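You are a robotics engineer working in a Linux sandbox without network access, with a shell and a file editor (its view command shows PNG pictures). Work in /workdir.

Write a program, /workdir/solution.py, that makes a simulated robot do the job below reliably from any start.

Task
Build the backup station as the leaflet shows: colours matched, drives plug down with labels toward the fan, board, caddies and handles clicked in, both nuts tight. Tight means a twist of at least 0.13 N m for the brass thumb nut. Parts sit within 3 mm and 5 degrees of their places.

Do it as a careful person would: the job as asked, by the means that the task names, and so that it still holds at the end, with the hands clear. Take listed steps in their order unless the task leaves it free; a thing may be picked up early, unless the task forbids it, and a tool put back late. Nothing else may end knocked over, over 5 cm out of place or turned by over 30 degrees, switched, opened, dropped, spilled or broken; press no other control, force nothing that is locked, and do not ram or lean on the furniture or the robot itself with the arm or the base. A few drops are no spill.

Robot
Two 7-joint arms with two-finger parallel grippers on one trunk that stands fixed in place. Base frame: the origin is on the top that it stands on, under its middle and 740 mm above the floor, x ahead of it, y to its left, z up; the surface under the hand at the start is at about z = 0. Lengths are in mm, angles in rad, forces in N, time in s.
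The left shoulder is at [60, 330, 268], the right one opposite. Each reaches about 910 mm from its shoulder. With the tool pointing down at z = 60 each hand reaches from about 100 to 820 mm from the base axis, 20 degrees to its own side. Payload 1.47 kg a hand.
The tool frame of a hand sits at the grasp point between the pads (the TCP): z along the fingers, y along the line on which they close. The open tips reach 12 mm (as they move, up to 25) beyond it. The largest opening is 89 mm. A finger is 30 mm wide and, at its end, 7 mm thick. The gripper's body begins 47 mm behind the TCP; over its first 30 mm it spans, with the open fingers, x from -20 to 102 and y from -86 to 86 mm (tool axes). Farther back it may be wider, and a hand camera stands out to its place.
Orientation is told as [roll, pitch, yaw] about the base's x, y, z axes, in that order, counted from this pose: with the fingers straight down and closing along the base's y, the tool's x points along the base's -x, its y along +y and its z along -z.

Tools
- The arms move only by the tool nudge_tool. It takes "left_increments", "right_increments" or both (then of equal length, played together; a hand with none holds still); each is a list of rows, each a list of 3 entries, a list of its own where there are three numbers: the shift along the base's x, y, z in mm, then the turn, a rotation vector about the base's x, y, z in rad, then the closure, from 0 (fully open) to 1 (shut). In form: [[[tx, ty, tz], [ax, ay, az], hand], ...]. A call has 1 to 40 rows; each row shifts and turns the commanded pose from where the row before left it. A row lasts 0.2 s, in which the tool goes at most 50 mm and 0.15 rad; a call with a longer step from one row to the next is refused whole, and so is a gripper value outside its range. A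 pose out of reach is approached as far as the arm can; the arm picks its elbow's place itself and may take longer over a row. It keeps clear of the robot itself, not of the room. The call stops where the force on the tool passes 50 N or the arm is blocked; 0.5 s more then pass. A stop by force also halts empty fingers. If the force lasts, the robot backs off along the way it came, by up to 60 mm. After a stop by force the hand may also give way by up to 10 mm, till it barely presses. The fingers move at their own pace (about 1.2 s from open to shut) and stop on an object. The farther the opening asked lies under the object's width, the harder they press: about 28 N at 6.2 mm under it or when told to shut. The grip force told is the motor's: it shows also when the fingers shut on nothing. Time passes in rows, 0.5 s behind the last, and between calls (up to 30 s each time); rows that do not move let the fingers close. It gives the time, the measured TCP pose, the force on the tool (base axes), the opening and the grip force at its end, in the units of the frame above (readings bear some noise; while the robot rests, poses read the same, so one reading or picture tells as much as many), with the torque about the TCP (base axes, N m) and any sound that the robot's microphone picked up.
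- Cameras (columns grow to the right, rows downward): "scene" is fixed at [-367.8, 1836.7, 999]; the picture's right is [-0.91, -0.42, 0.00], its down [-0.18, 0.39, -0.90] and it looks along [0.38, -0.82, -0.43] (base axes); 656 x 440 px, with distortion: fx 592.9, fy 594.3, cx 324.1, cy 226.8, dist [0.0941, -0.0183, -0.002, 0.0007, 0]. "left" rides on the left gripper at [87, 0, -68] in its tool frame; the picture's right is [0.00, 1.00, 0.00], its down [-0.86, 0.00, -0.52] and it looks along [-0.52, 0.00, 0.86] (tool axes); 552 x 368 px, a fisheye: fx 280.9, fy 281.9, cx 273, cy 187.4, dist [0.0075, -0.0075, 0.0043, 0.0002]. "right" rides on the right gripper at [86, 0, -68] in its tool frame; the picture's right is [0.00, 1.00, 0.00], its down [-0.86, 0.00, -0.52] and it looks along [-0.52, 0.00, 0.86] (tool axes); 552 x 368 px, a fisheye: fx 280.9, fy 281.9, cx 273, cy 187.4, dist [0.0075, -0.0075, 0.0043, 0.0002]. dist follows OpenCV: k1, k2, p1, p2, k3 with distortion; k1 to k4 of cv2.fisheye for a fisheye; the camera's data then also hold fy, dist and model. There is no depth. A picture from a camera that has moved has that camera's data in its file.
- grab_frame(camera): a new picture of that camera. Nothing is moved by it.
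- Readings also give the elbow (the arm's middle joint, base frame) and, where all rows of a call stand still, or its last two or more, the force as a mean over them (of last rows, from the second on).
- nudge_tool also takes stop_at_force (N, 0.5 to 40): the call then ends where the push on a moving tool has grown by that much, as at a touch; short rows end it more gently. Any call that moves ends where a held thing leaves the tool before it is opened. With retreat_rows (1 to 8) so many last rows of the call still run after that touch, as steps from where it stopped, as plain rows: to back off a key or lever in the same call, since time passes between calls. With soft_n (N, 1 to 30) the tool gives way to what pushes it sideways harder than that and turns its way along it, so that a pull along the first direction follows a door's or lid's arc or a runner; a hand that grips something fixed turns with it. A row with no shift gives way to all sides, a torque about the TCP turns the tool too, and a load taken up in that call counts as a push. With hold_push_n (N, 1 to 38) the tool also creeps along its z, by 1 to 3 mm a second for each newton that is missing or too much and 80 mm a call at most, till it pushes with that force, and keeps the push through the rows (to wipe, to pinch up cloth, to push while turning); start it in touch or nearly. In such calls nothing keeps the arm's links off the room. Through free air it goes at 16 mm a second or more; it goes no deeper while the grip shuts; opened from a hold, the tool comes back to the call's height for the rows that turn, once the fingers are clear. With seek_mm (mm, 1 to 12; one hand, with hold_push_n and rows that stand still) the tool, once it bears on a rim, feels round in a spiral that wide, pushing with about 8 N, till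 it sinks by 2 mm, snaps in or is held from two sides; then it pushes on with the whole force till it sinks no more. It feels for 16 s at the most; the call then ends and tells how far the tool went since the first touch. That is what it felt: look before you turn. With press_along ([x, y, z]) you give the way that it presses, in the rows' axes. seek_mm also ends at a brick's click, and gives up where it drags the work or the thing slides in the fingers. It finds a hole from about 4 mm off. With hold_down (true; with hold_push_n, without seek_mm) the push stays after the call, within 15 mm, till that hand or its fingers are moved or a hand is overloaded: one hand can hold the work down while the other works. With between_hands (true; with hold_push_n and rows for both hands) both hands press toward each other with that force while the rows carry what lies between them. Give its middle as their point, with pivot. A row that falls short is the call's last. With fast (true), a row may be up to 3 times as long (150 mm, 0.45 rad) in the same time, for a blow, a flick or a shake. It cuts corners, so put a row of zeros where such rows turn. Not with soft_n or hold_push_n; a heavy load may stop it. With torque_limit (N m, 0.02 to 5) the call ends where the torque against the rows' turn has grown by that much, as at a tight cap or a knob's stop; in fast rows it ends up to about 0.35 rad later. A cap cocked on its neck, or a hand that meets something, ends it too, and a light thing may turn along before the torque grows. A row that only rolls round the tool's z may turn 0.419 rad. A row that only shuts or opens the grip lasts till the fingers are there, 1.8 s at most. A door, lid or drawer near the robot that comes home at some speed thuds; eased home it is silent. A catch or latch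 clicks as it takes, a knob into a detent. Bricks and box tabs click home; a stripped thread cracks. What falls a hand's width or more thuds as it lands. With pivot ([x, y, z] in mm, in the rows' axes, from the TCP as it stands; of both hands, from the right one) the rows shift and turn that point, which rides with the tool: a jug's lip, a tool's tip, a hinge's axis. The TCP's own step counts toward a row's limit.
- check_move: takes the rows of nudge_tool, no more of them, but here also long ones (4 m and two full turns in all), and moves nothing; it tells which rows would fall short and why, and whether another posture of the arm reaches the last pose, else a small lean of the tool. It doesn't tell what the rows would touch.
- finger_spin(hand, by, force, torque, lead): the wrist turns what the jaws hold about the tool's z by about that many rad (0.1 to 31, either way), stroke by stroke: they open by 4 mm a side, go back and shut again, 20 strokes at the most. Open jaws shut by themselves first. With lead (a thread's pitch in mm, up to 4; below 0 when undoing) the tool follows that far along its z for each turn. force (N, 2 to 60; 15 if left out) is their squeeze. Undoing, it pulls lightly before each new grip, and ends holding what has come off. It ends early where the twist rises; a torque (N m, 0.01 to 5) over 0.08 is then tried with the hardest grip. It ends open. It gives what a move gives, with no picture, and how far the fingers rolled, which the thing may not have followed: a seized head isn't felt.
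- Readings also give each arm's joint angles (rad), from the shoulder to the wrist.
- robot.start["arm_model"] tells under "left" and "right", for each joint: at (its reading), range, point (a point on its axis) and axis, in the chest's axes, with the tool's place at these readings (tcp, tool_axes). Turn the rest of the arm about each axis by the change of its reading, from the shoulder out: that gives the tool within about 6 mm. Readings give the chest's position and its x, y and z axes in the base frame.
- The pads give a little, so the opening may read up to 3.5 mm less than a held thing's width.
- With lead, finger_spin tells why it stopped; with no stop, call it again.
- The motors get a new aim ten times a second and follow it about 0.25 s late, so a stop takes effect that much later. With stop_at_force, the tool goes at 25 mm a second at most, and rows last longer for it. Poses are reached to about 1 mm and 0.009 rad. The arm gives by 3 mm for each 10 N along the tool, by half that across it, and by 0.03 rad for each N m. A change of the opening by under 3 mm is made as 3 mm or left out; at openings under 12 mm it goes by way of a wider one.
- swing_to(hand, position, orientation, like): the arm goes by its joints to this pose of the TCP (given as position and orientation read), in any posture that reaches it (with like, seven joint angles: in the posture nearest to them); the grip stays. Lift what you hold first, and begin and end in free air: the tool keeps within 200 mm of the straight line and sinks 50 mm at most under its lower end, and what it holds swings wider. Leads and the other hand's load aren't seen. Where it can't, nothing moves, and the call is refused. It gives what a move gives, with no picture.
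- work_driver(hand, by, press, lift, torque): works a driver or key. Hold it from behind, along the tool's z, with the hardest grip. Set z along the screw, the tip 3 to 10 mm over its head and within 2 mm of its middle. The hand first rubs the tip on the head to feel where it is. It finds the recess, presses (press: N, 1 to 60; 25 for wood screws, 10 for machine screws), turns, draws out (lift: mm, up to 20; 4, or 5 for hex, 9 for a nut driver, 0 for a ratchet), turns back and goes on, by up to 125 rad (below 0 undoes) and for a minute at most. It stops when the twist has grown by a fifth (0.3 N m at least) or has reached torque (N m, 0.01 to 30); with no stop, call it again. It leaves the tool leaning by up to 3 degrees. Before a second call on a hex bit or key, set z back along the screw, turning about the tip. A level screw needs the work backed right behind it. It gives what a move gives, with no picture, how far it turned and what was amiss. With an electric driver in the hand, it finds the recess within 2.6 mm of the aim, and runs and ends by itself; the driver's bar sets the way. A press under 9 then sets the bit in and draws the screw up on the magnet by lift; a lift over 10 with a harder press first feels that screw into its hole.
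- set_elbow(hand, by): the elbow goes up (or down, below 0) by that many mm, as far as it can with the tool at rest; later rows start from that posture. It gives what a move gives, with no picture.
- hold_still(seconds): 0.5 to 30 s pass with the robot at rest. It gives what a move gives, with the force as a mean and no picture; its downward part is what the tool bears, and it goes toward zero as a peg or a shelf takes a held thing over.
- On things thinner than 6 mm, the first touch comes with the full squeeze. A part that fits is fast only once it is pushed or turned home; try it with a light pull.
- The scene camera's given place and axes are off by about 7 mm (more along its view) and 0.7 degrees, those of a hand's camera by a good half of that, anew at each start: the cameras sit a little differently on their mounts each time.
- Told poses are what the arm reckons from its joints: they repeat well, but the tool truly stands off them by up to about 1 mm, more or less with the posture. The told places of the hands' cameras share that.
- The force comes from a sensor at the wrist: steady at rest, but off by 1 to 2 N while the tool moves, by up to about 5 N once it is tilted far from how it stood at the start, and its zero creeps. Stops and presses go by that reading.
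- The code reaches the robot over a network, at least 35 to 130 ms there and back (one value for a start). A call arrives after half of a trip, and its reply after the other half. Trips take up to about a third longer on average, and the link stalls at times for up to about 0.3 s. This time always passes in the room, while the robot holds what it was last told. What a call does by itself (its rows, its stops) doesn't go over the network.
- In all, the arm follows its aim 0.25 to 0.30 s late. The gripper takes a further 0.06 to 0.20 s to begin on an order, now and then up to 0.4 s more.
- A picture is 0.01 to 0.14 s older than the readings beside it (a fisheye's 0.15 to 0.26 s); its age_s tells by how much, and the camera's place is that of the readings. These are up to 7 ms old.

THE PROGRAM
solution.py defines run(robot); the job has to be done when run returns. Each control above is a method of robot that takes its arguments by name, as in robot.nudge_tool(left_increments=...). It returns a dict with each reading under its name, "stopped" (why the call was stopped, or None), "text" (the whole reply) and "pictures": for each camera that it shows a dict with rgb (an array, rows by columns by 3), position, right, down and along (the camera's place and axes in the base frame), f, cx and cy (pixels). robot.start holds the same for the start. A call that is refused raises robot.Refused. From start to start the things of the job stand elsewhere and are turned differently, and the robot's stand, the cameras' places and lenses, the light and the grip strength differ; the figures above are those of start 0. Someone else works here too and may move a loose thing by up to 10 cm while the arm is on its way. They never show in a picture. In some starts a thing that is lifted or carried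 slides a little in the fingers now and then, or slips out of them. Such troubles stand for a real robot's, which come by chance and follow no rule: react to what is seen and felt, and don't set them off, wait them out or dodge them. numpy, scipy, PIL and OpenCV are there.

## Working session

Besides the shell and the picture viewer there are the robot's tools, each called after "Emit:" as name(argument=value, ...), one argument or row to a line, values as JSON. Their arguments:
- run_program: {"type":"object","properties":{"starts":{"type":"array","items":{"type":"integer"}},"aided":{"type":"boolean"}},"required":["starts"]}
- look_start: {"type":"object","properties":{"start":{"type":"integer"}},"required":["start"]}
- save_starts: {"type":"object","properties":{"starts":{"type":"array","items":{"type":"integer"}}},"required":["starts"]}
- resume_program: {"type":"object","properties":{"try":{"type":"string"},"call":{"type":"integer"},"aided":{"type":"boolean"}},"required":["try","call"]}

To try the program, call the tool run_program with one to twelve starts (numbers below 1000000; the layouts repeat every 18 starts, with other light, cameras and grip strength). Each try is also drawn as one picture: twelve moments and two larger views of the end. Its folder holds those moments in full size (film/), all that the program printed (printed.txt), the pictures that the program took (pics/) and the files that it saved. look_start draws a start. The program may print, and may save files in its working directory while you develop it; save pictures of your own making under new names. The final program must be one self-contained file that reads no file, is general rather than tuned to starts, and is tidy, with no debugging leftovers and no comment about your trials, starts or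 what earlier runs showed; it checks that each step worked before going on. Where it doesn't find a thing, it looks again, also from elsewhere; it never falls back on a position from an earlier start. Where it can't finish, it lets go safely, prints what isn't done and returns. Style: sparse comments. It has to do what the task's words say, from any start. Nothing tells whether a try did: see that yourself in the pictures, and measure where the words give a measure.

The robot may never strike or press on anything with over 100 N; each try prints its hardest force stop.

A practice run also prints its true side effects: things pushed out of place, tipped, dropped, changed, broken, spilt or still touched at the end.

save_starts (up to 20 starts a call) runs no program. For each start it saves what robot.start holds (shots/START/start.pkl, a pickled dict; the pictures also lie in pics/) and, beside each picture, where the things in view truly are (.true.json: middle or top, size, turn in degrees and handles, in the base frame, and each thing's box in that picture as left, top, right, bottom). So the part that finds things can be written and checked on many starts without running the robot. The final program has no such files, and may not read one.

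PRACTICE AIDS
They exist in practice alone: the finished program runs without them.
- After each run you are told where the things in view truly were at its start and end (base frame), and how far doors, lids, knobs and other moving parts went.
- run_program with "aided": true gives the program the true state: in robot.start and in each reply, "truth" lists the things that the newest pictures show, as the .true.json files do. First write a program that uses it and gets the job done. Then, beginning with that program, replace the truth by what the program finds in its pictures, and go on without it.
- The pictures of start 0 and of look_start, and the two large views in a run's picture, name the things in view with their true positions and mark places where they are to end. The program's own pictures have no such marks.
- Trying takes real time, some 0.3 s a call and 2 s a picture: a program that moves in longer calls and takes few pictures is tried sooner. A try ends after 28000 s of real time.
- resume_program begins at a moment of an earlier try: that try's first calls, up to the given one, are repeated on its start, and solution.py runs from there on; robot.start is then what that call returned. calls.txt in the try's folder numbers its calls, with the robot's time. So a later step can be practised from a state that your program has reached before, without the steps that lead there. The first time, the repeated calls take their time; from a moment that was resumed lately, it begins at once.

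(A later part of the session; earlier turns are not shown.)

```bash
cd /workdir/dev; cat src/a_geo.py src/b_arm.py src/f_rig.py
```

```text
"""Builds the backup station: board, filter, fan, caddies, drives, handles, lid and nuts."""
import copy
import itertools

import cv2
import numpy as np
from scipy.spatial.transform import Rotation

HANDS = ("left", "right")
PI = np.pi


# ---------------------------------------------------------------- geometry

def shift(x=0.0, y=0.0, z=0.0):
    pose = np.eye(4)
    pose[:3, 3] = x, y, z
    return pose


def turn(x=0.0, y=0.0, z=0.0):
    pose = np.eye(4)
    pose[:3, :3] = cv2.Rodrigues(np.array([x, y, z], float))[0]
    return pose


def twist(step):
    return shift(*step[:3]) @ turn(*step[3:6])


def twists(steps):
    poses = np.tile(np.eye(4), (len(steps), 1, 1))
    poses[:, :3, 3], poses[:, :3, :3] = steps[:, :3], Rotation.from_rotvec(steps[:, 3:]).as_matrix()
    return poses


def inv(pose):
    return np.linalg.inv(pose)


def rotvec(pose):
    return Rotation.from_matrix(pose[..., :3, :3]).as_rotvec()


def offset(pose):
    return np.r_[pose[:3, 3], rotvec(pose)]


def heading(pose):
    return np.arctan2(pose[1, 0], pose[0, 0])


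def apply(pose, points):
    return np.asarray(points, float) @ np.swapaxes(pose[..., :3, :3], -1, -2) + pose[..., None, :3, 3]


def blend(a, b, t):
    pose = turn(*(t * rotvec(b @ inv(a)))) @ a
    pose[:3, 3] = (1 - t) * a[:3, 3] + t * b[:3, 3]
    return pose


def norm(v):
    return np.linalg.norm(v, axis=-1)


def unit(v):
    return v / np.maximum(norm(v), 1e-9)[..., None]


def apart(a, b):
    return norm(a[:3, 3] - b[:3, 3]), norm(rotvec(b @ inv(a)))


def waypoints(path):
    stops = [path[0]]
    for a, b in zip(path, path[1:]):
        count = int(max(np.divide(apart(a, b), (35, 0.2)))) + 1
        stops += [blend(a, b, (k + 1) / count) for k in range(count)]
    return stops


def lattice(*axes):
    return np.array(list(itertools.product(*axes)), float)


def span(half, step):
    count = int(half / step)
    return np.arange(-count, count + 1) * step


TOOL_DOWN = turn(y=PI)
# ---------------------------------------------------------------- arms

UPPER_ARM = np.array([52.5, 0, 293.0])
FOREARM = np.array([77.5, 0, -342.5])
WRIST = np.array([76.0, 0, -247.0])
FLANGE = np.diag([1.0, -1, -1])
STIFFNESS = np.array([1250, 1250, 830, 830, 830, 670, 670]) * 1000.0
# joints passed, centre in that joint's frame, radius
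LINK_BALLS = np.array([
    (0, 0, 0, -225, 68), (0, 0, 0, -160, 52), (0, 0, 0, -80, 52), (0, 0, 0, 0, 55),
    (2, 0, 75, 0, 60), (2, 0, 75, 90, 58), (2, 0, 0, 110, 55), (3, 0, 0, 190, 52), (3, 15, 0, 245, 52),
    (4, 0, 0, 0, 54), (4, 0, -80, 0, 54), (4, 33, -82, -58, 46), (4, 70, -70, -110, 50), (4, 78, 0, -120, 48),
    (5, 0, 0, 160, 44), (5, 0, 0, 100, 44), (5, 0, 50, 60, 42), (5, 0, 58, 0, 46),
    (6, 0, -5, 0, 46), (6, 40, 0, 0, 44), (6, 76, 0, -5, 50), (6, 76, 0, -65, 44)], float)


def other_hand(hand):
    return HANDS[hand == "left"]


def tip_reach(opening):
    """How far the finger tips stand out beyond the TCP."""
    return np.sqrt(55.0 ** 2 - (opening / 2 - 9) ** 2) - 30


def hand_balls(opening):
    half, tip = opening / 2, tip_reach(opening)
    side = [(x, half + 3.5, tip - 4, 4) for x in (-11.5, -4, 4, 11.5)]
    side += [(x, half + 6.5, tip - back, 7) for x in (-8, 8) for back in (15, 28)]
    side += [(x, half + 9, tip - 44, 9) for x in (-8, 8)]
    side += [(0, half + 25, tip - 60, 9), (0, 46 + 0.37 * opening, -40 - 0.32 * opening, 9),
             (0, 33, -64, 23), (0, 25, -95, 30), (0, 10, -135, 38)]
    middle = [(0, 0, -64, 23), (0, 0, -172, 48), (-38, 0, -92, 23), (-38, 0, -110, 23),
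              (93, 0, -80, 22), (60, 0, -105, 11)]
    return np.vstack([side, np.multiply(side, (1, -1, 1, 1)), middle])


def spin(axis, angles):
    i, j = (axis + 1) % 3, (axis + 2) % 3
    out = np.zeros(np.shape(angles) + (3, 3))
    out[..., axis, axis] = 1
    out[..., i, i] = out[..., j, j] = np.cos(angles)
    out[..., j, i] = np.sin(angles)
    out[..., i, j] = -out[..., j, i]
    return out


class Arm:
    """Kinematics for batches of postures; the left arm is the mirror image of the right one."""

    def __init__(self, start, hand):
        model = start["arm_model"][hand]
        self.shoulder = np.add(model["point"][0], start["chest position"])
        self.limits = np.array(model["range"])
        self.mirror = np.array([1, np.sign(model["axis"][0][2]), 1])

    def chain(self, q):
        axes, origins = [np.tile(np.eye(3), (len(q), 1, 1))], [np.zeros((len(q), 3))]
        angles = (q - (0, 0, 0, PI, 0, 0, 0)) * (1, 1, 1, 1, -1, 1, -1)
        for joint in range(7):
            link = {3: UPPER_ARM, 4: FOREARM, 6: WRIST}.get(joint, np.zeros(3))
            origins.append(origins[-1] + axes[-1] @ link)
            axes.append(axes[-1] @ spin(2 - joint % 2, angles[:, joint]))
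        return np.stack(axes, 1), np.stack(origins, 1)

    def local(self, pose):
        return ((pose[:3, 3] - self.shoulder) * self.mirror,
                (pose[:3, :3] * np.outer(self.mirror, self.mirror)) @ FLANGE)

    def balls(self, q, tool_balls):
        axes, origins = self.chain(q)
        links = np.r_[LINK_BALLS[:, 0], np.full(len(tool_balls), 7)].astype(int)
        local = np.vstack([LINK_BALLS[:, 1:4], tool_balls[:, :3] * self.mirror @ FLANGE])
        centres = origins[:, links] + np.einsum("nkij,kj->nki", axes[:, links], local)
        return centres * self.mirror + self.shoulder, np.r_[LINK_BALLS[:, 4], tool_balls[:, 3]]

    def tool(self, q):
        axes, origins = self.chain(q[None])
        pose = shift(*(origins[0, 7] * self.mirror + self.shoulder))
        pose[:3, :3] = (axes[0, 7] @ FLANGE) * np.outer(self.mirror, self.mirror)
        return pose

    def slack(self, q):
        return np.minimum(q - self.limits[:, 0], self.limits[:, 1] - q).min(-1)

    def solve(self, pose, lean, roll):
        """Joint angles for an elbow lean and a last joint angle, and how badly these two agree."""
        place, flange = self.local(pose)
        last = flange @ spin(2, roll)
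        wrist = place - last @ WRIST
        cosine = (norm(wrist) ** 2 - norm(UPPER_ARM) ** 2 - norm(FOREARM) ** 2) / (2 * norm(UPPER_ARM) * norm(FOREARM))
        straight = np.arctan2(UPPER_ARM[0], UPPER_ARM[2]) - np.arctan2(FOREARM[0], FOREARM[2])
        bend = straight + np.arccos(np.clip(cosine, -1, 1))
        line = UPPER_ARM + spin(1, bend) @ FOREARM
        upper = (spin(2, np.arctan2(wrist[..., 1], wrist[..., 0]))
                 @ spin(1, np.arctan2(norm(wrist[..., :2]), wrist[..., 2]))
                 @ spin(2, lean) @ spin(1, -np.arctan2(line[..., 0], line[..., 2])))
        rest = np.swapaxes(upper @ spin(1, bend), -1, -2) @ last
        q = np.stack([np.arctan2(upper[..., 1, 2], upper[..., 0, 2]), np.arccos(np.clip(upper[..., 2, 2], -1, 1)),
                      np.arctan2(upper[..., 2, 1], -upper[..., 2, 0]), bend + PI,
                      np.arctan2(rest[..., 0, 1], rest[..., 1, 1]), np.arctan2(-rest[..., 2, 0], rest[..., 2, 2]),
                      roll], -1)
        return q, np.where(abs(cosine) < 0.985, rest[..., 2, 1], np.nan)

    def postures(self, pose):
        """All postures for a tool pose, with the elbow's lean of each."""
        lean, roll = np.meshgrid(span(1.2, 0.1), np.linspace(*self.limits[6], 62), indexing="ij")
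        miss = self.solve(pose, lean, roll)[1]
        i, j = np.nonzero(miss[:, :-1] * miss[:, 1:] < 0)
        roots = roll[i, j] + (roll[0, 1] - roll[0, 0]) * miss[i, j] / (miss[i, j] - miss[i, j + 1])
        q = self.solve(pose, lean[i, j], roots)[0]
        twin = q * (1, -1, 1, 1, 1, 1, 1)
        twin[:, [0, 2]] = twin[:, [0, 2]] % (2 * PI) - PI
        return np.vstack([q, twin]), np.tile(lean[i, j], 2)

    def hinges(self, q):
        """Each joint's axis and the tool's travel per turn about it, and the tool's axes and place."""
        axes, origins = self.chain(q)
        hinge = np.stack([axes[:, k + 1, :, 2 - k % 2] * (-1 if k in (4, 6) else 1) for k in range(7)], 1)
        return hinge, np.cross(hinge, origins[:, 7:] - origins[:, 1:]), axes[:, 7], origins[:, 7]

    def give(self, q):
        """How far the tool yields to each newton on it."""
        _, travel, axes, _ = self.hinges(q[None])
        travel, along = travel[0] * self.mirror, axes[0, :, 2] * self.mirror
        return travel.T / STIFFNESS @ travel + 0.15 * (np.eye(3) + np.outer(along, along))

    def follow(self, q, pose):
        """The postures that a short straight move to the pose leads to."""
        place, flange = self.local(pose)
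        for _ in range(3):
            hinge, travel, axes, origin = self.hinges(q)
            slope = np.concatenate([travel / 300, hinge], 2)
            error = np.c_[(place - origin) / 300, rotvec(flange @ np.swapaxes(axes, 1, 2))]
            gram = np.swapaxes(slope, 1, 2) @ slope + 1e-3 * np.eye(6)
            q = q + (slope @ np.linalg.solve(gram, error[..., None]))[..., 0]
        return q
# ---------------------------------------------------------------- moving

CLEAR = 150.0


class Trouble(Exception):
    """A step did not go as planned."""


class Rig:
    """The two arms, their cameras, and the obstacles that they keep clear of."""

    def __init__(self, robot):
        self.robot, self.last = robot, robot.start
        self.arms = {hand: Arm(robot.start, hand) for hand in HANDS}
        self.closure = {hand: 0.0 for hand in HANDS}
        self.tare = {hand: np.zeros(6) for hand in HANDS}
        self.heard, self.parking, self.refused = "", {}, []
        self.load = {hand: np.zeros((0, 4)) for hand in HANDS}
        self.mount = {hand: inv(self.tool(hand)) @ picture_pose(robot.start["pictures"][hand]) for hand in HANDS}
        self.obstacles = {"table": block(np.eye(4), -2000, 2000, -2000, 2000, -500, -2),
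                          "things": block(np.eye(4), 150, 900, -1100, 1000, 0, 125),
                          "mast": block(np.eye(4), -250, 45, -45, 45, 0, 1200)}

    def tool(self, hand):
        return reading_pose(self.last, hand)

    def joints(self, hand):
        return np.array(self.last[hand + "_joint angles"], float)

    def opening(self, hand):
        return self.last[hand + "_opening"]

    def force(self, hand):
        return self.last.get(hand + "_mean force", self.last[hand + "_contact_force"]) - self.tare[hand][:3]

    def lever(self, hand, frame):
        """Where in a frame's xy plane the push on the tool acts."""
        force = self.force(hand)
        moment = 1000 * (self.last[hand + "_moment"] - self.tare[hand][3:]) + np.cross(self.tool(hand)[:3, 3] - frame[:3, 3], force)
        return (np.cross(frame[:3, 2], moment) @ frame[:3, :2]) / max(force @ frame[:3, 2], 3)

    def height(self, hand):
        return self.last[hand + "_position"][2]

    def tips(self, hand):
        return self.height(hand) - tip_reach(self.opening(hand))

    def call(self, name, **arguments):
        try:
            self.last = getattr(self.robot, name)(**arguments)
        except self.robot.Refused as refusal:
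            raise Trouble(f"{name} was refused: {refusal}") from None
        self.heard += str(self.last.get("heard") or "")
        trace(self, name, arguments)  #D
        return self.last["stopped"]

    def look(self, hand):
        self.call("hold_still", seconds=0.5)
        picture = self.robot.grab_frame(camera=hand)["pictures"][hand]
        record(self, hand, picture)  #D
        return self.view(hand, picture)

    def view(self, hand, picture):
        return View(picture, hand, self.tool(hand), self.mount[hand], self.opening(hand))

    def tool_balls(self, hand, opening=None):
        return np.vstack([hand_balls(self.opening(hand) if opening is None else opening), self.load[hand]])

    def gaps(self, centres, radii, skip=()):
        """How far each ball stays from the obstacles, beyond a margin that grows with its size."""
        gap = np.full(centres.shape[:-1], 500.0)
        for name, (pose, half) in self.obstacles.items():
            if name not in skip:
                out = abs((centres - pose[:3, 3]) @ pose[:3, :3]) - half
                gap = np.minimum(gap, norm(np.maximum(out, 0)) + np.minimum(out.max(-1), 0))
        return gap - radii - (radii / 11) ** 2

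    def room(self, hand, q, tool_balls, skip=(), beside=None):
        """The least spare room of an arm in each posture, with the other arm as it is or in the posture beside."""
        centres, radii = self.arms[hand].balls(q, tool_balls)
        gap = self.gaps(centres[:, 4:], radii[4:], skip).min(1)
        if hand not in skip:
            own = norm(centres[:, 17:, None] - centres[:, None, :8]) - radii[17:, None] - radii[:8]
            gap = np.minimum(gap, own.min((1, 2)) - 18)
        other = other_hand(hand)
        if other not in skip:
            beside = self.joints(other) if beside is None else beside
            others, sizes = self.arms[other].balls(beside[None], self.tool_balls(other))
            big = sizes > 8
            between = norm(centres[:, :, None] - others[:, None, big]) - radii[:, None] - sizes[big]
            gap = np.minimum(gap, between.min((1, 2)) - 18)
        for arm, posture in self.refused:
            gap[(arm == hand) & (abs(q - posture).max(1) < 0.12)] = -20
        return gap

    def plan(self, hand, path, opening=None, skip=()):
        """The cost and the posture from which a hand best runs along a path of poses, with the other arm parked."""
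        arm, beside = self.arms[hand], self.parking.get(other_hand(hand))
        fingers = hand_balls(self.opening(hand) if opening is None else opening)
        first, lean = arm.postures(path[0])
        cost = 1.5 * lean ** 2 + 0.15 * first[:, 2] ** 2 + 0.1 * first[:, 4] ** 2 + 0.1 * norm(first - self.joints(hand))
        order = [k for k in np.argsort(cost) if arm.slack(first[k]) > 0.1][:24]
        q, first, cost, worry = first[order], first[order], cost[order], np.zeros(len(order))
        for pose in waypoints(path):
            if len(q):
                q = arm.follow(q, pose)
                room, slack = self.room(hand, q, fingers, (*skip, "things"), beside), arm.slack(q)
                centres, radii = arm.balls(q, fingers[:0])
                elbows = self.gaps(centres[:, 4:17], radii[4:17]).min(1)
                worry = np.maximum(worry, np.maximum(1 - elbows / 30, 0) + 2 * np.maximum(0.35 - slack, 0)
                                   + np.maximum(1.1 - q[:, 3], 0))
                good = (room > 0) & (slack > 0.1) & (q[:, 3] > 0.55)
                q, first, cost, worry = q[good], first[good], cost[good], worry[good]
        if not len(q):
            return np.inf, None
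        return (cost + worry).min(), first[(cost + worry).argmin()]

    def passable(self, hand, a, b):
        """Whether a run by joints keeps clear; its ends may lie nearer to things than its middle."""
        count = int(abs((b - a) * (1, 1, 1, 1, 0.5, 0.5, 0.3)).max() / 0.05) + 4
        room = self.room(hand, np.linspace(a, b, count), self.tool_balls(hand))
        return bool(room.min() >= min(15, room[0], room[-1]) - 2 and room[len(room) // 2] > -2)

    def route(self, hand, goal):
        arm, here = self.arms[hand], self.joints(hand)
        if self.passable(hand, here, goal):
            return [goal]
        stops = []
        for q, rise in itertools.product(np.linspace(here, goal, 5), (0, 70, 160)):
            options = arm.postures(shift(z=rise) @ arm.tool(q))[0]
            options = options[(arm.slack(options) > 0.08) & (self.room(hand, options, self.tool_balls(hand)) > 18)]
            stops += list(options[np.argsort(norm(options - q))][:7:2])
        stops.sort(key=lambda q: norm(q - here) + norm(q - goal))
        early, late = [], []
        for q in stops:
            from_here, to_goal = self.passable(hand, here, q), self.passable(hand, q, goal)
            if from_here and to_goal:
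                return [q, goal]
            early += [q] * from_here
            late += [q] * to_goal
        for a, b in itertools.product(early, late):
            if self.passable(hand, a, b):
                return [a, b, goal]
        raise Trouble(f"the {hand} arm has no free way")

    def swing(self, hand, goal):
        stops = self.route(hand, goal)
        while stops:
            pose, here = self.arms[hand].tool(stops[0]), self.joints(hand)
            angles = Rotation.from_matrix((pose @ TOOL_DOWN)[:3, :3]).as_euler("xyz")
            try:
                stopped = self.call("swing_to", hand=hand, position=pose[:3, 3].tolist(), orientation=angles.tolist(),
                                    like=stops[0].tolist())
            except Trouble:
                note("  refused", hand, here, stops[0], self.joints(other_hand(hand)))  #D
                if abs(stops[0] - here).max() < 0.3:
                    self.refused += [(hand, stops[0]), (hand, goal)]
                    raise
                stops.insert(0, (here + stops[0]) / 2)
                continue
            if stopped:
                raise Trouble(stopped)
            stops.pop(0)

    def find_parking(self):
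        for hand in HANDS:
            x, y, _ = self.arms[hand].shoulder
            postures = [self.plan(hand, [shift(x + 230, y * out, 360) @ turn(z=PI) @ TOOL_DOWN], skip=[other_hand(hand)])[1]
                        for out in (1.3, 1.1, 0.9, 0.7)]
            self.parking[hand] = next((q for q in postures if q is not None and self.room(
                hand, q[None], self.tool_balls(hand), HANDS)[0] > 15), self.joints(hand))

    def park(self, hand):
        if abs(self.parking[hand] - self.joints(hand)).max() > 0.1:
            self.rise(hand)
            self.swing(hand, self.parking[hand])

    def reach(self, hand, path, skip=()):
        """Brings a hand to the first pose of a path, in a posture fit for the rest of it."""
        posture, other = self.plan(hand, path, skip=skip)[1], other_hand(hand)
        if posture is None:
            raise Trouble(f"the {hand} hand cannot get there")
        way = np.linspace(self.joints(hand), posture, 8)[1:]
        for pose in waypoints(path):
            way = np.vstack([way, self.arms[hand].follow(way[-1:], pose)])
        if other not in skip and self.room(hand, way, self.tool_balls(hand), (*self.obstacles, hand)).min() < 70:
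            self.park(other)
        self.swing(hand, posture)

    def nudge(self, hand, steps, **options):
        rows = [[list(map(float, step[:3])), list(map(float, step[3:])), self.closure[hand]] for step in steps]
        return self.call("nudge_tool", **{hand + "_increments": rows}, **options)

    def move(self, hand, goal, pace=20.0, **options):
        """A straight move; returns why it was stopped, if it was."""
        here = self.tool(hand)
        whole = np.r_[goal[:3, 3] - here[:3, 3], rotvec(goal @ inv(here))]
        count = min(int(max(norm(whole[:3]) / pace, norm(whole[3:]) / 0.1)) + 1, 40)
        return self.nudge(hand, [whole / count] * count, **options)

    def go(self, hand, goal, pace=20.0, **options):
        stopped = self.move(hand, goal, pace, **options)
        if stopped:
            raise Trouble(stopped)

    def rise(self, hand, height=CLEAR, pace=20.0):
        """Straight up until the hand and what it holds are above a height."""
        balls, tool = self.tool_balls(hand), self.tool(hand)
        missing = height - (apply(tool, balls[:, :3])[:, 2] - balls[:, 3]).min()
        if missing > 3:
            self.go(hand, shift(z=missing) @ tool, pace)

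    def zero(self, hand):
        self.tare[hand] = np.r_[self.tare[hand][:3] + self.force(hand), self.last[hand + "_moment"]]

    def sink(self, hand, by, pace, force):
        """Straight down until something is felt; tells whether it was."""
        stopped = by > 0.2 and self.move(hand, shift(z=-by) @ self.tool(hand), pace, stop_at_force=force)
        if stopped and "force" not in stopped:
            raise Trouble(stopped)
        return bool(stopped)

    def bear(self, hand, push):
        """Presses straight down with this force; the arm's own give would also push sideways."""
        step = self.arms[hand].give(self.joints(hand)) @ (self.force(hand) - (0, 0, push))
        count = int(norm(step) / 2.5) + 1
        self.nudge(hand, [np.r_[step / count, 0, 0, 0]] * count + [np.zeros(6)])

    def lower(self, hand, by, pace, pushes):
        """Down by so much, bearing on what stops the hand with each push in turn; tells whether it got there."""
        goal = self.height(hand) - by
        while self.sink(hand, self.height(hand) - goal, pace, pushes[0]) and self.height(hand) > goal + 1:
            stuck = self.height(hand)
            for push in pushes[1:]:
                if self.height(hand) > stuck - 1.5:
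                    self.bear(hand, push)
            note("  bore", stuck - goal, self.height(hand) - goal, self.force(hand))  #D
            if self.height(hand) > stuck - 1.5:
                return False
            if norm(self.force(hand)) > 2:
                self.bear(hand, 0)
        return True

    def trim(self, hand, goal, point=(0, 0, 0), within=0.35):
        """Small shifts until a point that rides with the tool is where the goal has it."""
        for _ in range(3):
            miss = (apply(goal, [point]) - apply(self.tool(hand), [point]))[0]
            if norm(miss * (1, 1, 0.4)) < within:
                break
            self.nudge(hand, [np.r_[miss, 0, 0, 0]])

    def grip(self, hand, opening):
        self.closure[hand] = float(np.clip(1 - opening / 88.9, 0, 1))
        self.nudge(hand, [np.zeros(6)])
        return self.opening(hand)
```

```bash
cd /workdir/dev; cat src/d_parts.py src/e_find.py src/g_bench.py hook_log.py hook_a.py
```

```text
# ---------------------------------------------------------------- the kit

def finger_shape(opening):
    lines = np.array([((15.5, 7, -15), (15.5, 7, -1)), ((15.5, 2.4, 0), (15.5, 6.6, 0)), ((15.5, 2.7, 0), (15.5, 6.9, 0)),
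                      ((-10, -0.3, -1), (10, -0.3, -1)), ((-15, -0.3, -33), (-15, -0.3, -5)),
                      ((8, 13.3, -31), (8, 13.3, -12)), ((8, 21, -45.5), (8, 27, -52.5))])
    lines += (0, opening / 2, tip_reach(opening) - 1.5)
    return Shape([], np.vstack([lines, lines * (1, -1, 1)]), step=1.3)


END, SIDE, RIM, STUD = 111.0, 44.65, 100.0, 103.5
BAYS = {"blue": 32.0, "green": 4.0, "yellow": -24.0, "red": -52.0}


def housing_shape():
    walls = [(-END, END, s * 41, s * SIDE, 0, RIM) for s in (-1, 1)] + [(s * 95.5, s * END, -SIDE, SIDE, 0, RIM) for s in (-1, 1)]
    studs = [(s * (STUD - 5), s * (STUD + 5), -5, 5, RIM, RIM + 35) for s in (-1, 1)]
    lines = ring(-END, END, -SIDE, SIDE, RIM) + [((u, -40, RIM), (u, 40, RIM)) for u in (-95.5, 95.5)]
    lines += [((u, v, 10), (u, v, RIM)) for u in (-END, END) for v in (-SIDE, SIDE)]
    marks = []
    for bay, edge, s in itertools.product(BAYS.values(), (-9, 9), (-1, 1)):
        u = bay + edge
        marks += [((u, s * 42.3, RIM), (u, s * 44.3, RIM)), ((u, s * SIDE, RIM - 1), (u, s * SIDE, RIM - 9))]
    return Shape(walls + studs, lines, marks)


HOUSING = housing_shape()


def mirrored(boxes, us=(1,), vs=(-1, 1)):
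    return [(s * u0, s * u1, t * v0, t * v1, z0, z1) for u0, u1, v0, v1, z0, z1 in boxes for s in us for t in vs]


def circle(radius, z):
    points = [(radius * np.cos(a), radius * np.sin(a), z) for a in np.linspace(0, 2 * PI, 33)]
    return list(zip(points, points[1:]))


class Kind:
    """A sort of part: x runs through its thickness, y along its width and z up from its foot.

    patch is the size and height of the area that shows its tint from above; rests are the ways that it may lie."""

    def __init__(self, shape, tint, patch, rests=(np.eye(4),)):
        self.shape, self.tint, self.patch, self.rests = shape, tint, np.array(patch, float), rests
        self.low, self.high = shape.boxes[..., 0].min(0), shape.boxes[..., 1].max(0)


RACK_TOP = 26.0
RACKED = (shift(z=6),)
RACK = Shape([(-26, 26, -53, 53, 0, RACK_TOP)], step=50)
HANDLE_RESTS = [shift(z=height) @ turn(y=k * PI / 2) @ shift(z=-9.5) for k, height in enumerate((9.5, 7.5, 9.8, 7.5))]
BOARD = Kind(Shape([(-0.8, 0.8, -39.3, 39.3, 0, 89.5), (-5, 5, -24, 24, 86, 99.5)]), "white", (10, 50, 104), RACKED)
FILTER = Kind(Shape([(-3, 3, -39.2, 39.2, 0, 98)]), "white", (6, 79, 103), RACKED)
FAN = Kind(Shape([(-7.5, 7.5, -39.2, 39.2, 0, 79)]), "dark", (15, 79, 84), RACKED)
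DRIVE_LINES = ring(-4.75, 3.9, -35, 35, 100) + ring(-4.75, 4.75, -35, 35, 0) + box_lines(-4.75, 4.3, -35, 35, 0, 100)[8:]
DRIVE = Kind(Shape([(-4.75, 4.1, -35, 35, 0, 100)], DRIVE_LINES), "dark", (10, 70, 105), RACKED)
CADDY_SHAPE = Shape(mirrored([(-7.5, 7.5, 36, 39.35, 0, 91.5), (-7.5, 7.5, -1, 39.35, 0, 4)])
                    + mirrored([(5.6, 7.5, 30, 39.35, 0, 91.5), (5.6, 7.5, -1, 39.35, 65, 79.5)], (-1, 1)))
HANDLE_SHAPE = Shape([(-7.5, 7.5, -39.35, 39.35, 12, 19)] + mirrored([(-7.5, 7.5, 29.8, 39.35, 0, 19)]), step=1.5)
CADDIES = {colour: Kind(CADDY_SHAPE, colour, (15, 79, 84), RACKED) for colour in BAYS}
HANDLES = {colour: Kind(HANDLE_SHAPE, colour, (15, 79, 12), HANDLE_RESTS) for colour in BAYS}
LID = Kind(Shape([(-SIDE, SIDE, -111.3, 111.3, 0, 25.7), (-6.5, 6.5, -34.5, 34.5, 25.7, 41.5)], step=4), "dark", (90, 224, 22))
CLOSED = Shape([(-111.3, 111.3, -SIDE, SIDE, 0, RIM + 25.7), (-34.5, 34.5, -6.5, 6.5, RIM + 25.7, RIM + 41.5)], step=4)
NUT = Kind(Shape([(-6.2, 6.2, -6.2, 6.2, 0, 10), (-8.3, 8.3, -3, 3, 0, 10), (-3, 3, -8.3, 8.3, 0, 10)],
                 circle(8.9, 10) + circle(8.9, 0) + circle(2.6, 10)[::2]), "brass", (16, 16, 8))
CASE = Kind(HOUSING, "dim", (80, 190, 95), (turn(z=PI / 2), turn(z=-PI / 2)))
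# ---------------------------------------------------------------- finding things

BENCH = Plan((430, -150), (560, 1000), 3)


def block(pose, u0, u1, v0, v1, z0, z1):
    """An obstacle: the pose of a box's middle and its half sizes."""
    return pose @ shift((u0 + u1) / 2, (v0 + v1) / 2, (z0 + z1) / 2), np.abs([u1 - u0, v1 - v0, z1 - z0]) / 2


def bare_table(views):
    hits, seen = tint_share(views, "table", BENCH.at(0))
    return BENCH.morph(hits > 0.5, cv2.MORPH_OPEN, 12), seen > 0.9


def find_walls(views):
    """The straight ends of the table top to the right and ahead, taken to be walls."""
    bare, seen = bare_table(views)
    bare = BENCH.morph(bare, cv2.MORPH_OPEN, 33)
    rim = BENCH.xy[bare & BENCH.morph(seen & ~bare, cv2.MORPH_DILATE, 9)]
    walls = {}
    for name, around in (("side wall", -PI / 2), ("front wall", 0)):
        angles = around + span(0.6, 0.005)
        depth = rim @ [np.cos(angles), np.sin(angles)]
        end = np.percentile(depth, 99.7, axis=0)
        support = np.clip(1 - abs(end - 3 - depth) / 8, 0, 1).sum(0)
        best = support.argmax()
        if support[best] * BENCH.step > 60:
            walls[name] = block(turn(z=angles[best]), end[best], end[best] + 600, -2000, 2000, -100, 2000)
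    return walls


MOUNT_DOUBT = (2.5, 2.5, 6, 0.008, 0.008, 0.008)
ARM_DOUBT = (0.4, 0.4, 0.4, 0.0015, 0.0015, 0.0015)


def finger_view(view):
    whole = copy.copy(view)
    whole.free = np.pad(np.ones_like(view.free)[3:-3, 3:-3], 3)
    return whole


def mount_from_fingers(view):
    """Where the camera sits on its hand, told from the outline of the open fingers."""
    mount = inv(view.tool) @ view.pose
    fingers = finger_shape(view.opening).moved(inv(mount))
    steps = lattice(span(9, 1), span(9, 1), span(18, 1.5), [0], [0], [0])
    return mount @ inv(locate([finger_view(view)], fingers, view.pose, steps, MOUNT_DOUBT, 3)[0]) @ view.pose


def mount_from_housing(views, housing):
    """The camera's mount and the housing's pose, from views of the housing all round."""
    fingers, wholes = finger_shape(views[0].opening), [finger_view(view) for view in views]

    def scene(numbers):
        terms, undo = [], inv(twist(numbers[:6]))
        for view, whole, error in zip(views, wholes, numbers[12:].reshape(-1, 6)):
            seeming = view.pose @ undo @ inv(view.pose) @ view.tool
            terms += [(whole, fingers, seeming, ()),
                      (view, HOUSING, seeming @ twist(error) @ inv(view.tool) @ housing @ twist(numbers[6:12]), ())]
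        return terms

    spread = np.r_[MOUNT_DOUBT, 3, 3, 0.15, 0.001, 0.001, 0.02, np.tile(ARM_DOUBT, len(views))]
    numbers, share = adjust(scene, spread, (7, 5, 4, 3, 2, 1.5, 1.5))
    return inv(views[0].tool) @ views[0].pose @ twist(numbers[:6]), housing @ twist(numbers[6:12]), share


def peaks(plan, layer, ground, size, count, margin=8):
    """The poses where a patch of this size stands out most in a layer, with its ground showing round it."""
    grid = Plan((0, 0), [norm(size) / 2 + margin] * 2, plan.step).xy
    best, turned = np.full(layer.shape, -1.0), np.zeros(layer.shape)
    for angle in np.arange(0, PI, 8 / size[1]) if size[1] > size[0] else [0]:
        out = (abs(grid @ turn(z=angle)[:2, :2]) - size / 2).max(-1)
        inner, outer = np.clip(0.5 - out / plan.step, 0, 1), (out > 1.5) & (out < margin + 1.5)
        inner, outer = inner / inner.sum(), outer / outer.sum()
        score = cv2.filter2D(layer, -1, inner - 0.8 * outer) * np.minimum(1.4 * cv2.filter2D(ground, -1, outer), 1)
        turned[score > best], best = angle, np.maximum(score, best)
    found = []
    for _ in range(count):
        at = np.unravel_index(best.argmax(), best.shape)
        found.append((shift(*plan.xy[at]) @ turn(z=turned[at]), best[at]))
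        best[(abs((plan.xy - plan.xy[at]) @ found[-1][0][:2, :2]) < (0.7 * size + 8)).all(-1)] = -1
    return found


def settle(views, kind, spot, doubt=6.0):
    """The pose in which a thing near a spot on the bench best matches the views, and how well it does."""
    best, sway = (spot, 0.0), doubt / kind.patch[1] * (kind.patch[1] > kind.patch[0])
    steps = lattice(span(doubt, 1), span(doubt, 1), [0], [0], [0], np.unique(np.linspace(-1.5, 1.5, 9) * sway))
    for rest in kind.rests:
        pose, share = locate(views, kind.shape.moved(rest), spot, steps, (3, 3, 0.2, 0.002, 0.002, sway + 1e-4),
                             blockers=[(RACK, spot)] * (kind.rests is RACKED))
        best = max(best, (pose @ rest, share), key=lambda found: found[1])
    return best


def sightings(views, kind, plan=BENCH, count=8):
    """Merit and pose of each place where the views show a thing of this kind, the likeliest first."""
    hits, seen = tint_share(views, kind.tint, plan.at(kind.patch[2]))
    if kind.rests is RACKED:
        ground = tint_share(views, "wood", plan.at(RACK_TOP))[0]
    else:
        ground = tint_share(views, "table", plan.at(0))[0]
        seen = 0.3 * seen + 0.7 * (hits + tint_share(views, "table", plan.at(kind.patch[2]))[0])
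    found = []
    for spot, contrast in peaks(plan, hits / np.maximum(seen, 1), np.minimum(ground, 1), kind.patch[:2], count):
        top = apply(spot, [(0, 0, kind.patch[2])])
        points = apply(spot, lattice(span(kind.patch[0] / 2, 3), span(kind.patch[1] / 2, 3), kind.patch[2:]))
        near = sorted((view for view in views if lookup(view.mask(kind.tint), view.project(points)).mean() > 0.35),
                      key=lambda view: norm(view.eye - top[0]))
        if contrast > 0.15 and near:
            pose, share = settle(near[:3], kind, spot, 6 + kind.patch[0] / 12)
            found.append((share * contrast ** 0.5, pose))
    return sorted(found, key=lambda sighting: -sighting[0])


def find_leaflet(views, housing):
    """The leaning white sheet nearest to the housing, as an obstacle."""
    lean = turn(y=PI / 6)
    sheet = apply(lean, lattice([0], span(196, 49), (8, 60, 130, 220, 305)))
    border = apply(lean, np.vstack([lattice([0], (-232, 232), span(140, 35) + 160), lattice([0], span(196, 28), (-25, -8, 338))]))

    def merit(poses):
        white, seen = tint_share(views, "white", apply(poses, sheet))
        table = tint_share(views, "table", apply(poses, np.vstack([sheet, border])))[0]
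        return white.mean(1) - 3 * table[:, :len(sheet)].mean(1) + table[:, len(sheet):].mean(1)

    pose = shift(*housing[:2, 3]) @ shift(x=150)
    for scale in (1, 0.5, 0.25, 0.1, 0.04):
        poses = pose @ twists(scale * lattice(span(150, 25), span(200, 40), [0], [0], [0], span(0.7, 0.14)))
        pose = poses[merit(poses).argmax()]
    return {"leaflet": block(pose @ lean, -4, 170, -221, 221, -100, 328)} if merit(pose[None])[0] > 1 else {}


def marks_shown(views, housing):
    """How plainly the colour marks show where this pose of the housing has them."""
    return sum(tint_share(views, colour, apply(housing, lattice(bay + span(6, 2), (-44.5, 44.5), (RIM - 4, RIM))))[0].mean()
               for colour, bay in BAYS.items())


def front_mark(view, kind, pose):
    """Grows with how much the face that x points out of looks like a drive's label or the board's heat sink."""
    if kind.shape is DRIVE.shape:
        face = view.project(apply(pose, lattice([5], span(26, 4), range(70, 94, 4))))
        return np.median(lookup(view.hsv, face)[:, 2])
    red, green, blue = lookup(view.rgb, view.project(apply(pose, lattice([8], span(10, 2), range(62, 78, 2))))).mean(0)
    return (red - blue) / (red + green + blue)


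PADS = shift(z=18)
SWAYS = lattice([0], [0], [0], span(0.06, 0.002), [0], [0])
SLIDES = lattice(span(1.2, 0.4), [0], np.arange(-1, 14, 0.5), [0], span(0.24, 0.004), [0])


def slide_in_hand(view, kind, pose):
    """Roughly where a part has got to between the pads since it was taken."""
    for steps in (SWAYS, SLIDES):
        points, _, normals = kind.shape.visible(view, view.tool @ pose)
        telling = np.flatnonzero((abs(normals[:, 1]) > 0.8) == (steps is SLIDES))
        telling = telling[::len(telling) // 60 + 1]
        if len(telling):
            trials, away = PADS @ twists(steps) @ inv(PADS) @ pose, norm(steps / (2, 1, 2, 0.02, 0.02, 1))
            pixels, normals = view.project(apply(view.tool @ trials, points[telling])), 1.2 * normals[telling]
            merit = np.log1p(8 * np.tanh(contrast(view, pixels + normals, pixels - normals) / 2)).mean(1)
            pose = trials[np.argmax(merit * (1 - 0.1 * np.tanh(away) - 0.02 * away))]
    return pose


def pose_in_hand(view, kind, pose):
    """A held part's exact pose in the tool's frame; blur makes a thin one look thicker or thinner."""
    def scene(numbers):
        stretch = np.diag([1, 1 + numbers[6], 1, 1])
        return [(view, kind.shape, view.tool @ PADS @ twist(numbers) @ stretch @ inv(PADS) @ pose, ())]

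    spread = (0.6, 0.3, 0.4, 0.006, 0.005, 0.004, 0.1 if abs(pose[1, :3]) @ kind.high < 15 else 0.003)
    numbers, share = adjust(scene, spread, (3, 2, 1.5, 1.5))
    return PADS @ twist(numbers) @ inv(PADS) @ pose, share
# ---------------------------------------------------------------- looking round

def footprint(kind, pose):
    """The spot on the bench under a thing, with y along its width."""
    middle = apply(pose, [(kind.low + kind.high) / 2])[0]
    return shift(*middle[:2]) @ turn(z=np.arctan2(-pose[0, 1], pose[1, 1]))


def bounds(kind, pose):
    return block(pose, *np.c_[kind.low, kind.high].ravel())


def above(tool, opening, tips=CLEAR):
    """The tool drawn back along its fingers till their tips are at a height."""
    return tool @ shift(z=(tips - tool[2, 3]) / tool[2, 2] - tip_reach(opening))


class Bench:
    """Looks for the parts and keeps track of the housing."""

    def __init__(self, rig):
        self.rig, self.views, self.housing, self.shape = rig, [], None, HOUSING
        for hand in HANDS:
            picture = rig.robot.start["pictures"][hand]
            rig.mount[hand] = mount_from_fingers(rig.view(hand, picture))
            self.views.append(rig.view(hand, picture))
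        rig.obstacles.update(find_walls(self.views))
        rig.find_parking()

    def peer(self, poses, hands=HANDS):
        """A view from whichever of the poses is easiest to take."""
        cost, hand, pose = min(((self.rig.plan(hand, [pose])[0] + apart(pose, self.rig.tool(hand))[0] / 500, hand, pose)
                                for hand in hands for pose in poses), key=lambda option: option[0])
        if cost == np.inf:
            return []
        self.rig.rise(hand)
        self.rig.reach(hand, [pose])
        return [self.rig.look(hand)]

    def survey(self, sweep=0):
        end = -750
        if "side wall" in self.rig.obstacles:
            wall, half = self.rig.obstacles["side wall"]
            face = wall @ shift(x=-half[0] - 150)
            end = max(end, face[1, 3] + (face[0, 3] - 400) * face[0, 0] / face[1, 0])
        columns = np.linspace(end, 450, int((450 - end) / 300) + 2 + sweep)
        rows = ((490, 0.3), (270, 0.1)) if sweep % 2 == 0 else ((620, 0.4), (400, 0.3), (230, 0.3))
        self.views = []
        for hand, own in (("left", columns[columns > -60]), ("right", columns[columns <= -60][::-1])):
            for k, y in enumerate(own):
                for x, pitch in rows[::(-1) ** k]:
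                    for inward in (0, 40, 80):
                        views = self.peer([shift(x, y + inward, 330) @ turn(z=PI) @ turn(y=pitch) @ TOOL_DOWN], [hand])
                        if views:
                            self.views += views
                            break

    def find_housing(self):
        for sweep in range(3):
            self.survey(sweep)
            for merit, pose in sightings(self.views, CASE, count=4)[:1]:
                note("housing", merit, pose)  #D
                if merit > 0.35:
                    self.place_housing(max((pose, pose @ turn(z=PI)), key=lambda way: marks_shown(self.views, way)))
                    self.rig.obstacles.update(find_leaflet(self.views, pose))
                    return
        raise Trouble("the housing was not found")

    def place_housing(self, pose):
        self.housing = pose = shift(*pose[:2, 3]) @ turn(z=heading(pose))
        self.rig.obstacles["housing"] = block(pose, -112, 112, -45, 45, 0, RIM)
        for side in (-1, 1):
            self.rig.obstacles[f"stud {side}"] = block(pose @ shift(side * STUD), -4, 4, -4, 4, RIM, RIM + 35)

    def calibrate(self, hand):
        poses = [self.housing @ turn(z=k * PI / 2) @ shift(15, 0, 230 - k % 2 * 40) @ TOOL_DOWN for k in range(4)]
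        poses.sort(key=lambda pose: heading(pose))
        views = [view for pose in poses for view in self.peer([pose], [hand])]
        if len(views) >= 2:
            mount, housing, share = mount_from_housing(views, self.housing)
            note("calibrate", hand, len(views), share, inv(self.housing) @ housing)  #D
            if share > 0.55:
                self.rig.mount[hand] = mount
                self.place_housing(housing)
                for view in self.views:
                    view.pose = view.tool @ self.rig.mount[view.hand]

    def follow_housing(self, view, blockers=()):
        """Measures the housing anew in a close view."""
        steps = lattice(span(5, 1), span(5, 1), [0], [0], [0], span(0.03, 0.01))
        pose, share = locate([view], self.shape, self.housing, steps, (2, 2, 0.8, 0.002, 0.002, 0.01), blockers=blockers, keep=2)
        note("  housing", share, inv(self.housing) @ pose)  #D
        if share < 0.45:
            raise Trouble("the housing is not where it was")
        self.place_housing(pose)
        return pose

    def both_faces(self, kind, pose, hand):
        """Views of a standing part from either side, and its pose with x out of the label or heat sink."""
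        spots = [shift(55, -10) @ turn(z=-PI / 2), shift(55, 10) @ turn(z=PI / 2), shift(-25) @ turn(z=PI)]
        views = []
        for face in (pose, pose @ turn(z=PI)):
            poses = [above(face @ spot @ TOOL_DOWN, 0) for spot in spots]
            views += self.peer(poses[:2], [hand]) or self.peer(poses)
        if len(views) < 2:
            raise Trouble("its faces cannot be seen")
        pose = settle(views, kind, footprint(kind, pose), 8)[0]
        faces = (pose, pose @ turn(z=PI))
        marks = [front_mark(view, kind, face) for view, face in zip(views, faces)]
        note("  front", marks)  #D
        return views, faces[np.argmax(marks)]

    def candidates(self, kind, views, plan=BENCH):
        found = [(merit, pose) for merit, pose in sightings(views, kind, plan) if merit > 0.2
                 and (abs((inv(self.housing) @ footprint(kind, pose))[:2, 3]) > (112, 45)).any()]
        note("  candidates", [(merit, pose[:2, 3]) for merit, pose in found[:4]])  #D
        return [pose for merit, pose in found if merit > 0.6 * found[0][0]]

    def look_round(self, kind, pose, hand):
        """Where a fresh view from high above shows a thing that is not at its old place."""
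        spot = shift(*pose[:2, 3])
        views = self.peer([spot @ turn(z=yaw) @ shift(0, 0, 330) @ turn(y=0.3) @ TOOL_DOWN for yaw in span(PI, PI / 4)], [hand])
        return self.candidates(kind, views, Plan(pose[:2, 3], (200, 200), 2.5))[:1] if views else []

    def free_spots(self, kind, hand):
        """Footprints on the bare bench between the arms, the roomiest first."""
        for y in (self.housing[1, 3] / 2 + 220, self.housing[1, 3] / 2 - 60):
            self.views += self.peer([shift(270, y, 330) @ turn(z=PI) @ turn(y=0.1) @ TOOL_DOWN], [hand])
        hits, seen = tint_share(self.views[-2:], "table", BENCH.at(0))
        taken = BENCH.morph((hits < 0.5) | (hits < 0.45 * seen), cv2.MORPH_OPEN, 9)
        room = cv2.distanceTransform(np.uint8(~taken), cv2.DIST_L2, 5) * BENCH.step
        spots = twists(lattice(range(200, 460, 20), range(-300, 320, 20), [0], [0], [0], span(PI, PI / 4)[1:]))
        spine = apply(spots, lattice([0], span(kind.high[1], kind.high[1] / 3), [0]))[..., :2]
        room = lookup(room, (spine - BENCH.xy[0, 0])[..., ::-1] / BENCH.step).min(1) - kind.patch[0] / 2
        merit = np.minimum(room, 40) - 0.05 * norm(spots[:, :2, 3] - (330, 0))
        found = []
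        for k in np.argsort(-merit):
            if room[k] > 12 and len(found) < 16 and all(np.greater(apart(spots[k], spot), (70, 0.5)).any() for spot in found):
                found.append(spots[k])
        return found
import pickle, os, re, json, traceback
LOG={'n':0,'rig':None}
def fmt(x):
    if isinstance(x,np.ndarray) and x.shape==(4,4): o=offset(x); return '<%.1f %.1f %.1f|%.0f %.0f %.0f>'%(*o[:3],*(o[3:]*1000))
    if isinstance(x,(np.ndarray,list,tuple)): return '['+' '.join(fmt(y) for y in x)+']'
    if isinstance(x,(float,np.floating)): return '%.2f'%x if abs(x)<10 else '%.1f'%x
    return str(x)
def note(*a):
    r=LOG['rig']; s='%4.0f c%d p%d '%(r.last['t'] if r else 0,LOG.get('c',0),LOG['n']-1)+' '.join(fmt(x) for x in a)
    open('log.txt','a').write(s+'\n')
def record(rig,hand,picture):
    p=dict(picture); p['rgb']=cv2.imencode('.png',np.asarray(p['rgb'],np.uint8))[1]
    with open('views.pkl','ab') as f: pickle.dump((hand,p,rig.tool(hand),rig.mount[hand],rig.opening(hand),LOG.get('extra',lambda:None)()),f)
    LOG['n']+=1; LOG['c']=LOG.get('c',0)+1
def trace(rig,name,a):
    LOG['rig']=rig; LOG['c']=LOG.get('c',0)+1; l=rig.last
    x={k:v for k,v in l.items() if not k.startswith(('left_','right_','chest')) and k not in('t','text','truth','pictures','arm_model','stops so far','head pan, tilt') and 'allow' not in k and 'in row' not in k and v}
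    if 'stopped' in x: x['stopped']=x['stopped'].split('):')[-1].split(';')[0][:70]
    if 'as much as' in x.get('stopped',''): del x['stopped']
    if x: note('    !',name,x)
def run(robot):
    k0=0
    if RESUME:
        d,k0=RESUME; d='/workdir/runs/'+d; job=Job.__new__(Job); job.rig=r=Rig.__new__(Rig); job.bench=b=Bench.__new__(Bench)
        rd,vs,b.housing,job.emptied,c=pickle.load(open(d+'/state%d.pkl'%k0,'rb')); r.__dict__.update(rd); r.robot=robot; r.last=robot.start; LOG['c']=c
        r.arms={h:Arm(rd['start'],h) for h in HANDS}; b.rig=r; job.held=job.put_aside=None; job.missed=[]; r.refused=[]; r.parking={}; r.find_parking(); b.shape=CLOSED if k0>15 else HOUSING; b.views=[]
        for x in vs: v=View.__new__(View); v.__dict__.update(x); v.rgb=v.rgb.astype(np.float32); v.free=v.free.astype(np.float32); v.hsv=cv2.cvtColor(v.rgb,cv2.COLOR_RGB2HSV); b.views.append(v)
    else:
        job=Job(robot); b=job.bench; job.rig.start={k:robot.start[k] for k in ('arm_model','chest position')}
    LOG['extra']=lambda:(b.housing,job.held and (job.held.taken,job.held.pose))
    try:
        if not RESUME:
            b.find_housing()
            for h in ('left','right'): b.calibrate(h)
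        for k,s in list(enumerate(leaflet_steps()))[k0:]:
            vs=[dict(v.__dict__,rgb=v.rgb.astype(np.float16),free=v.free>0,hsv=0,masks={}) for v in b.views]
            pickle.dump(({k:v for k,v in job.rig.__dict__.items() if k not in ('robot','arms','last')},vs,b.housing,job.emptied,LOG['c']),open('state%d.pkl'%k,'wb'))
            job.install(s)
            if s.kind is LID: b.shape=CLOSED
    except Exception: note(traceback.format_exc()[-700:])
RESUME=None
TEST_OFF=shift()
```

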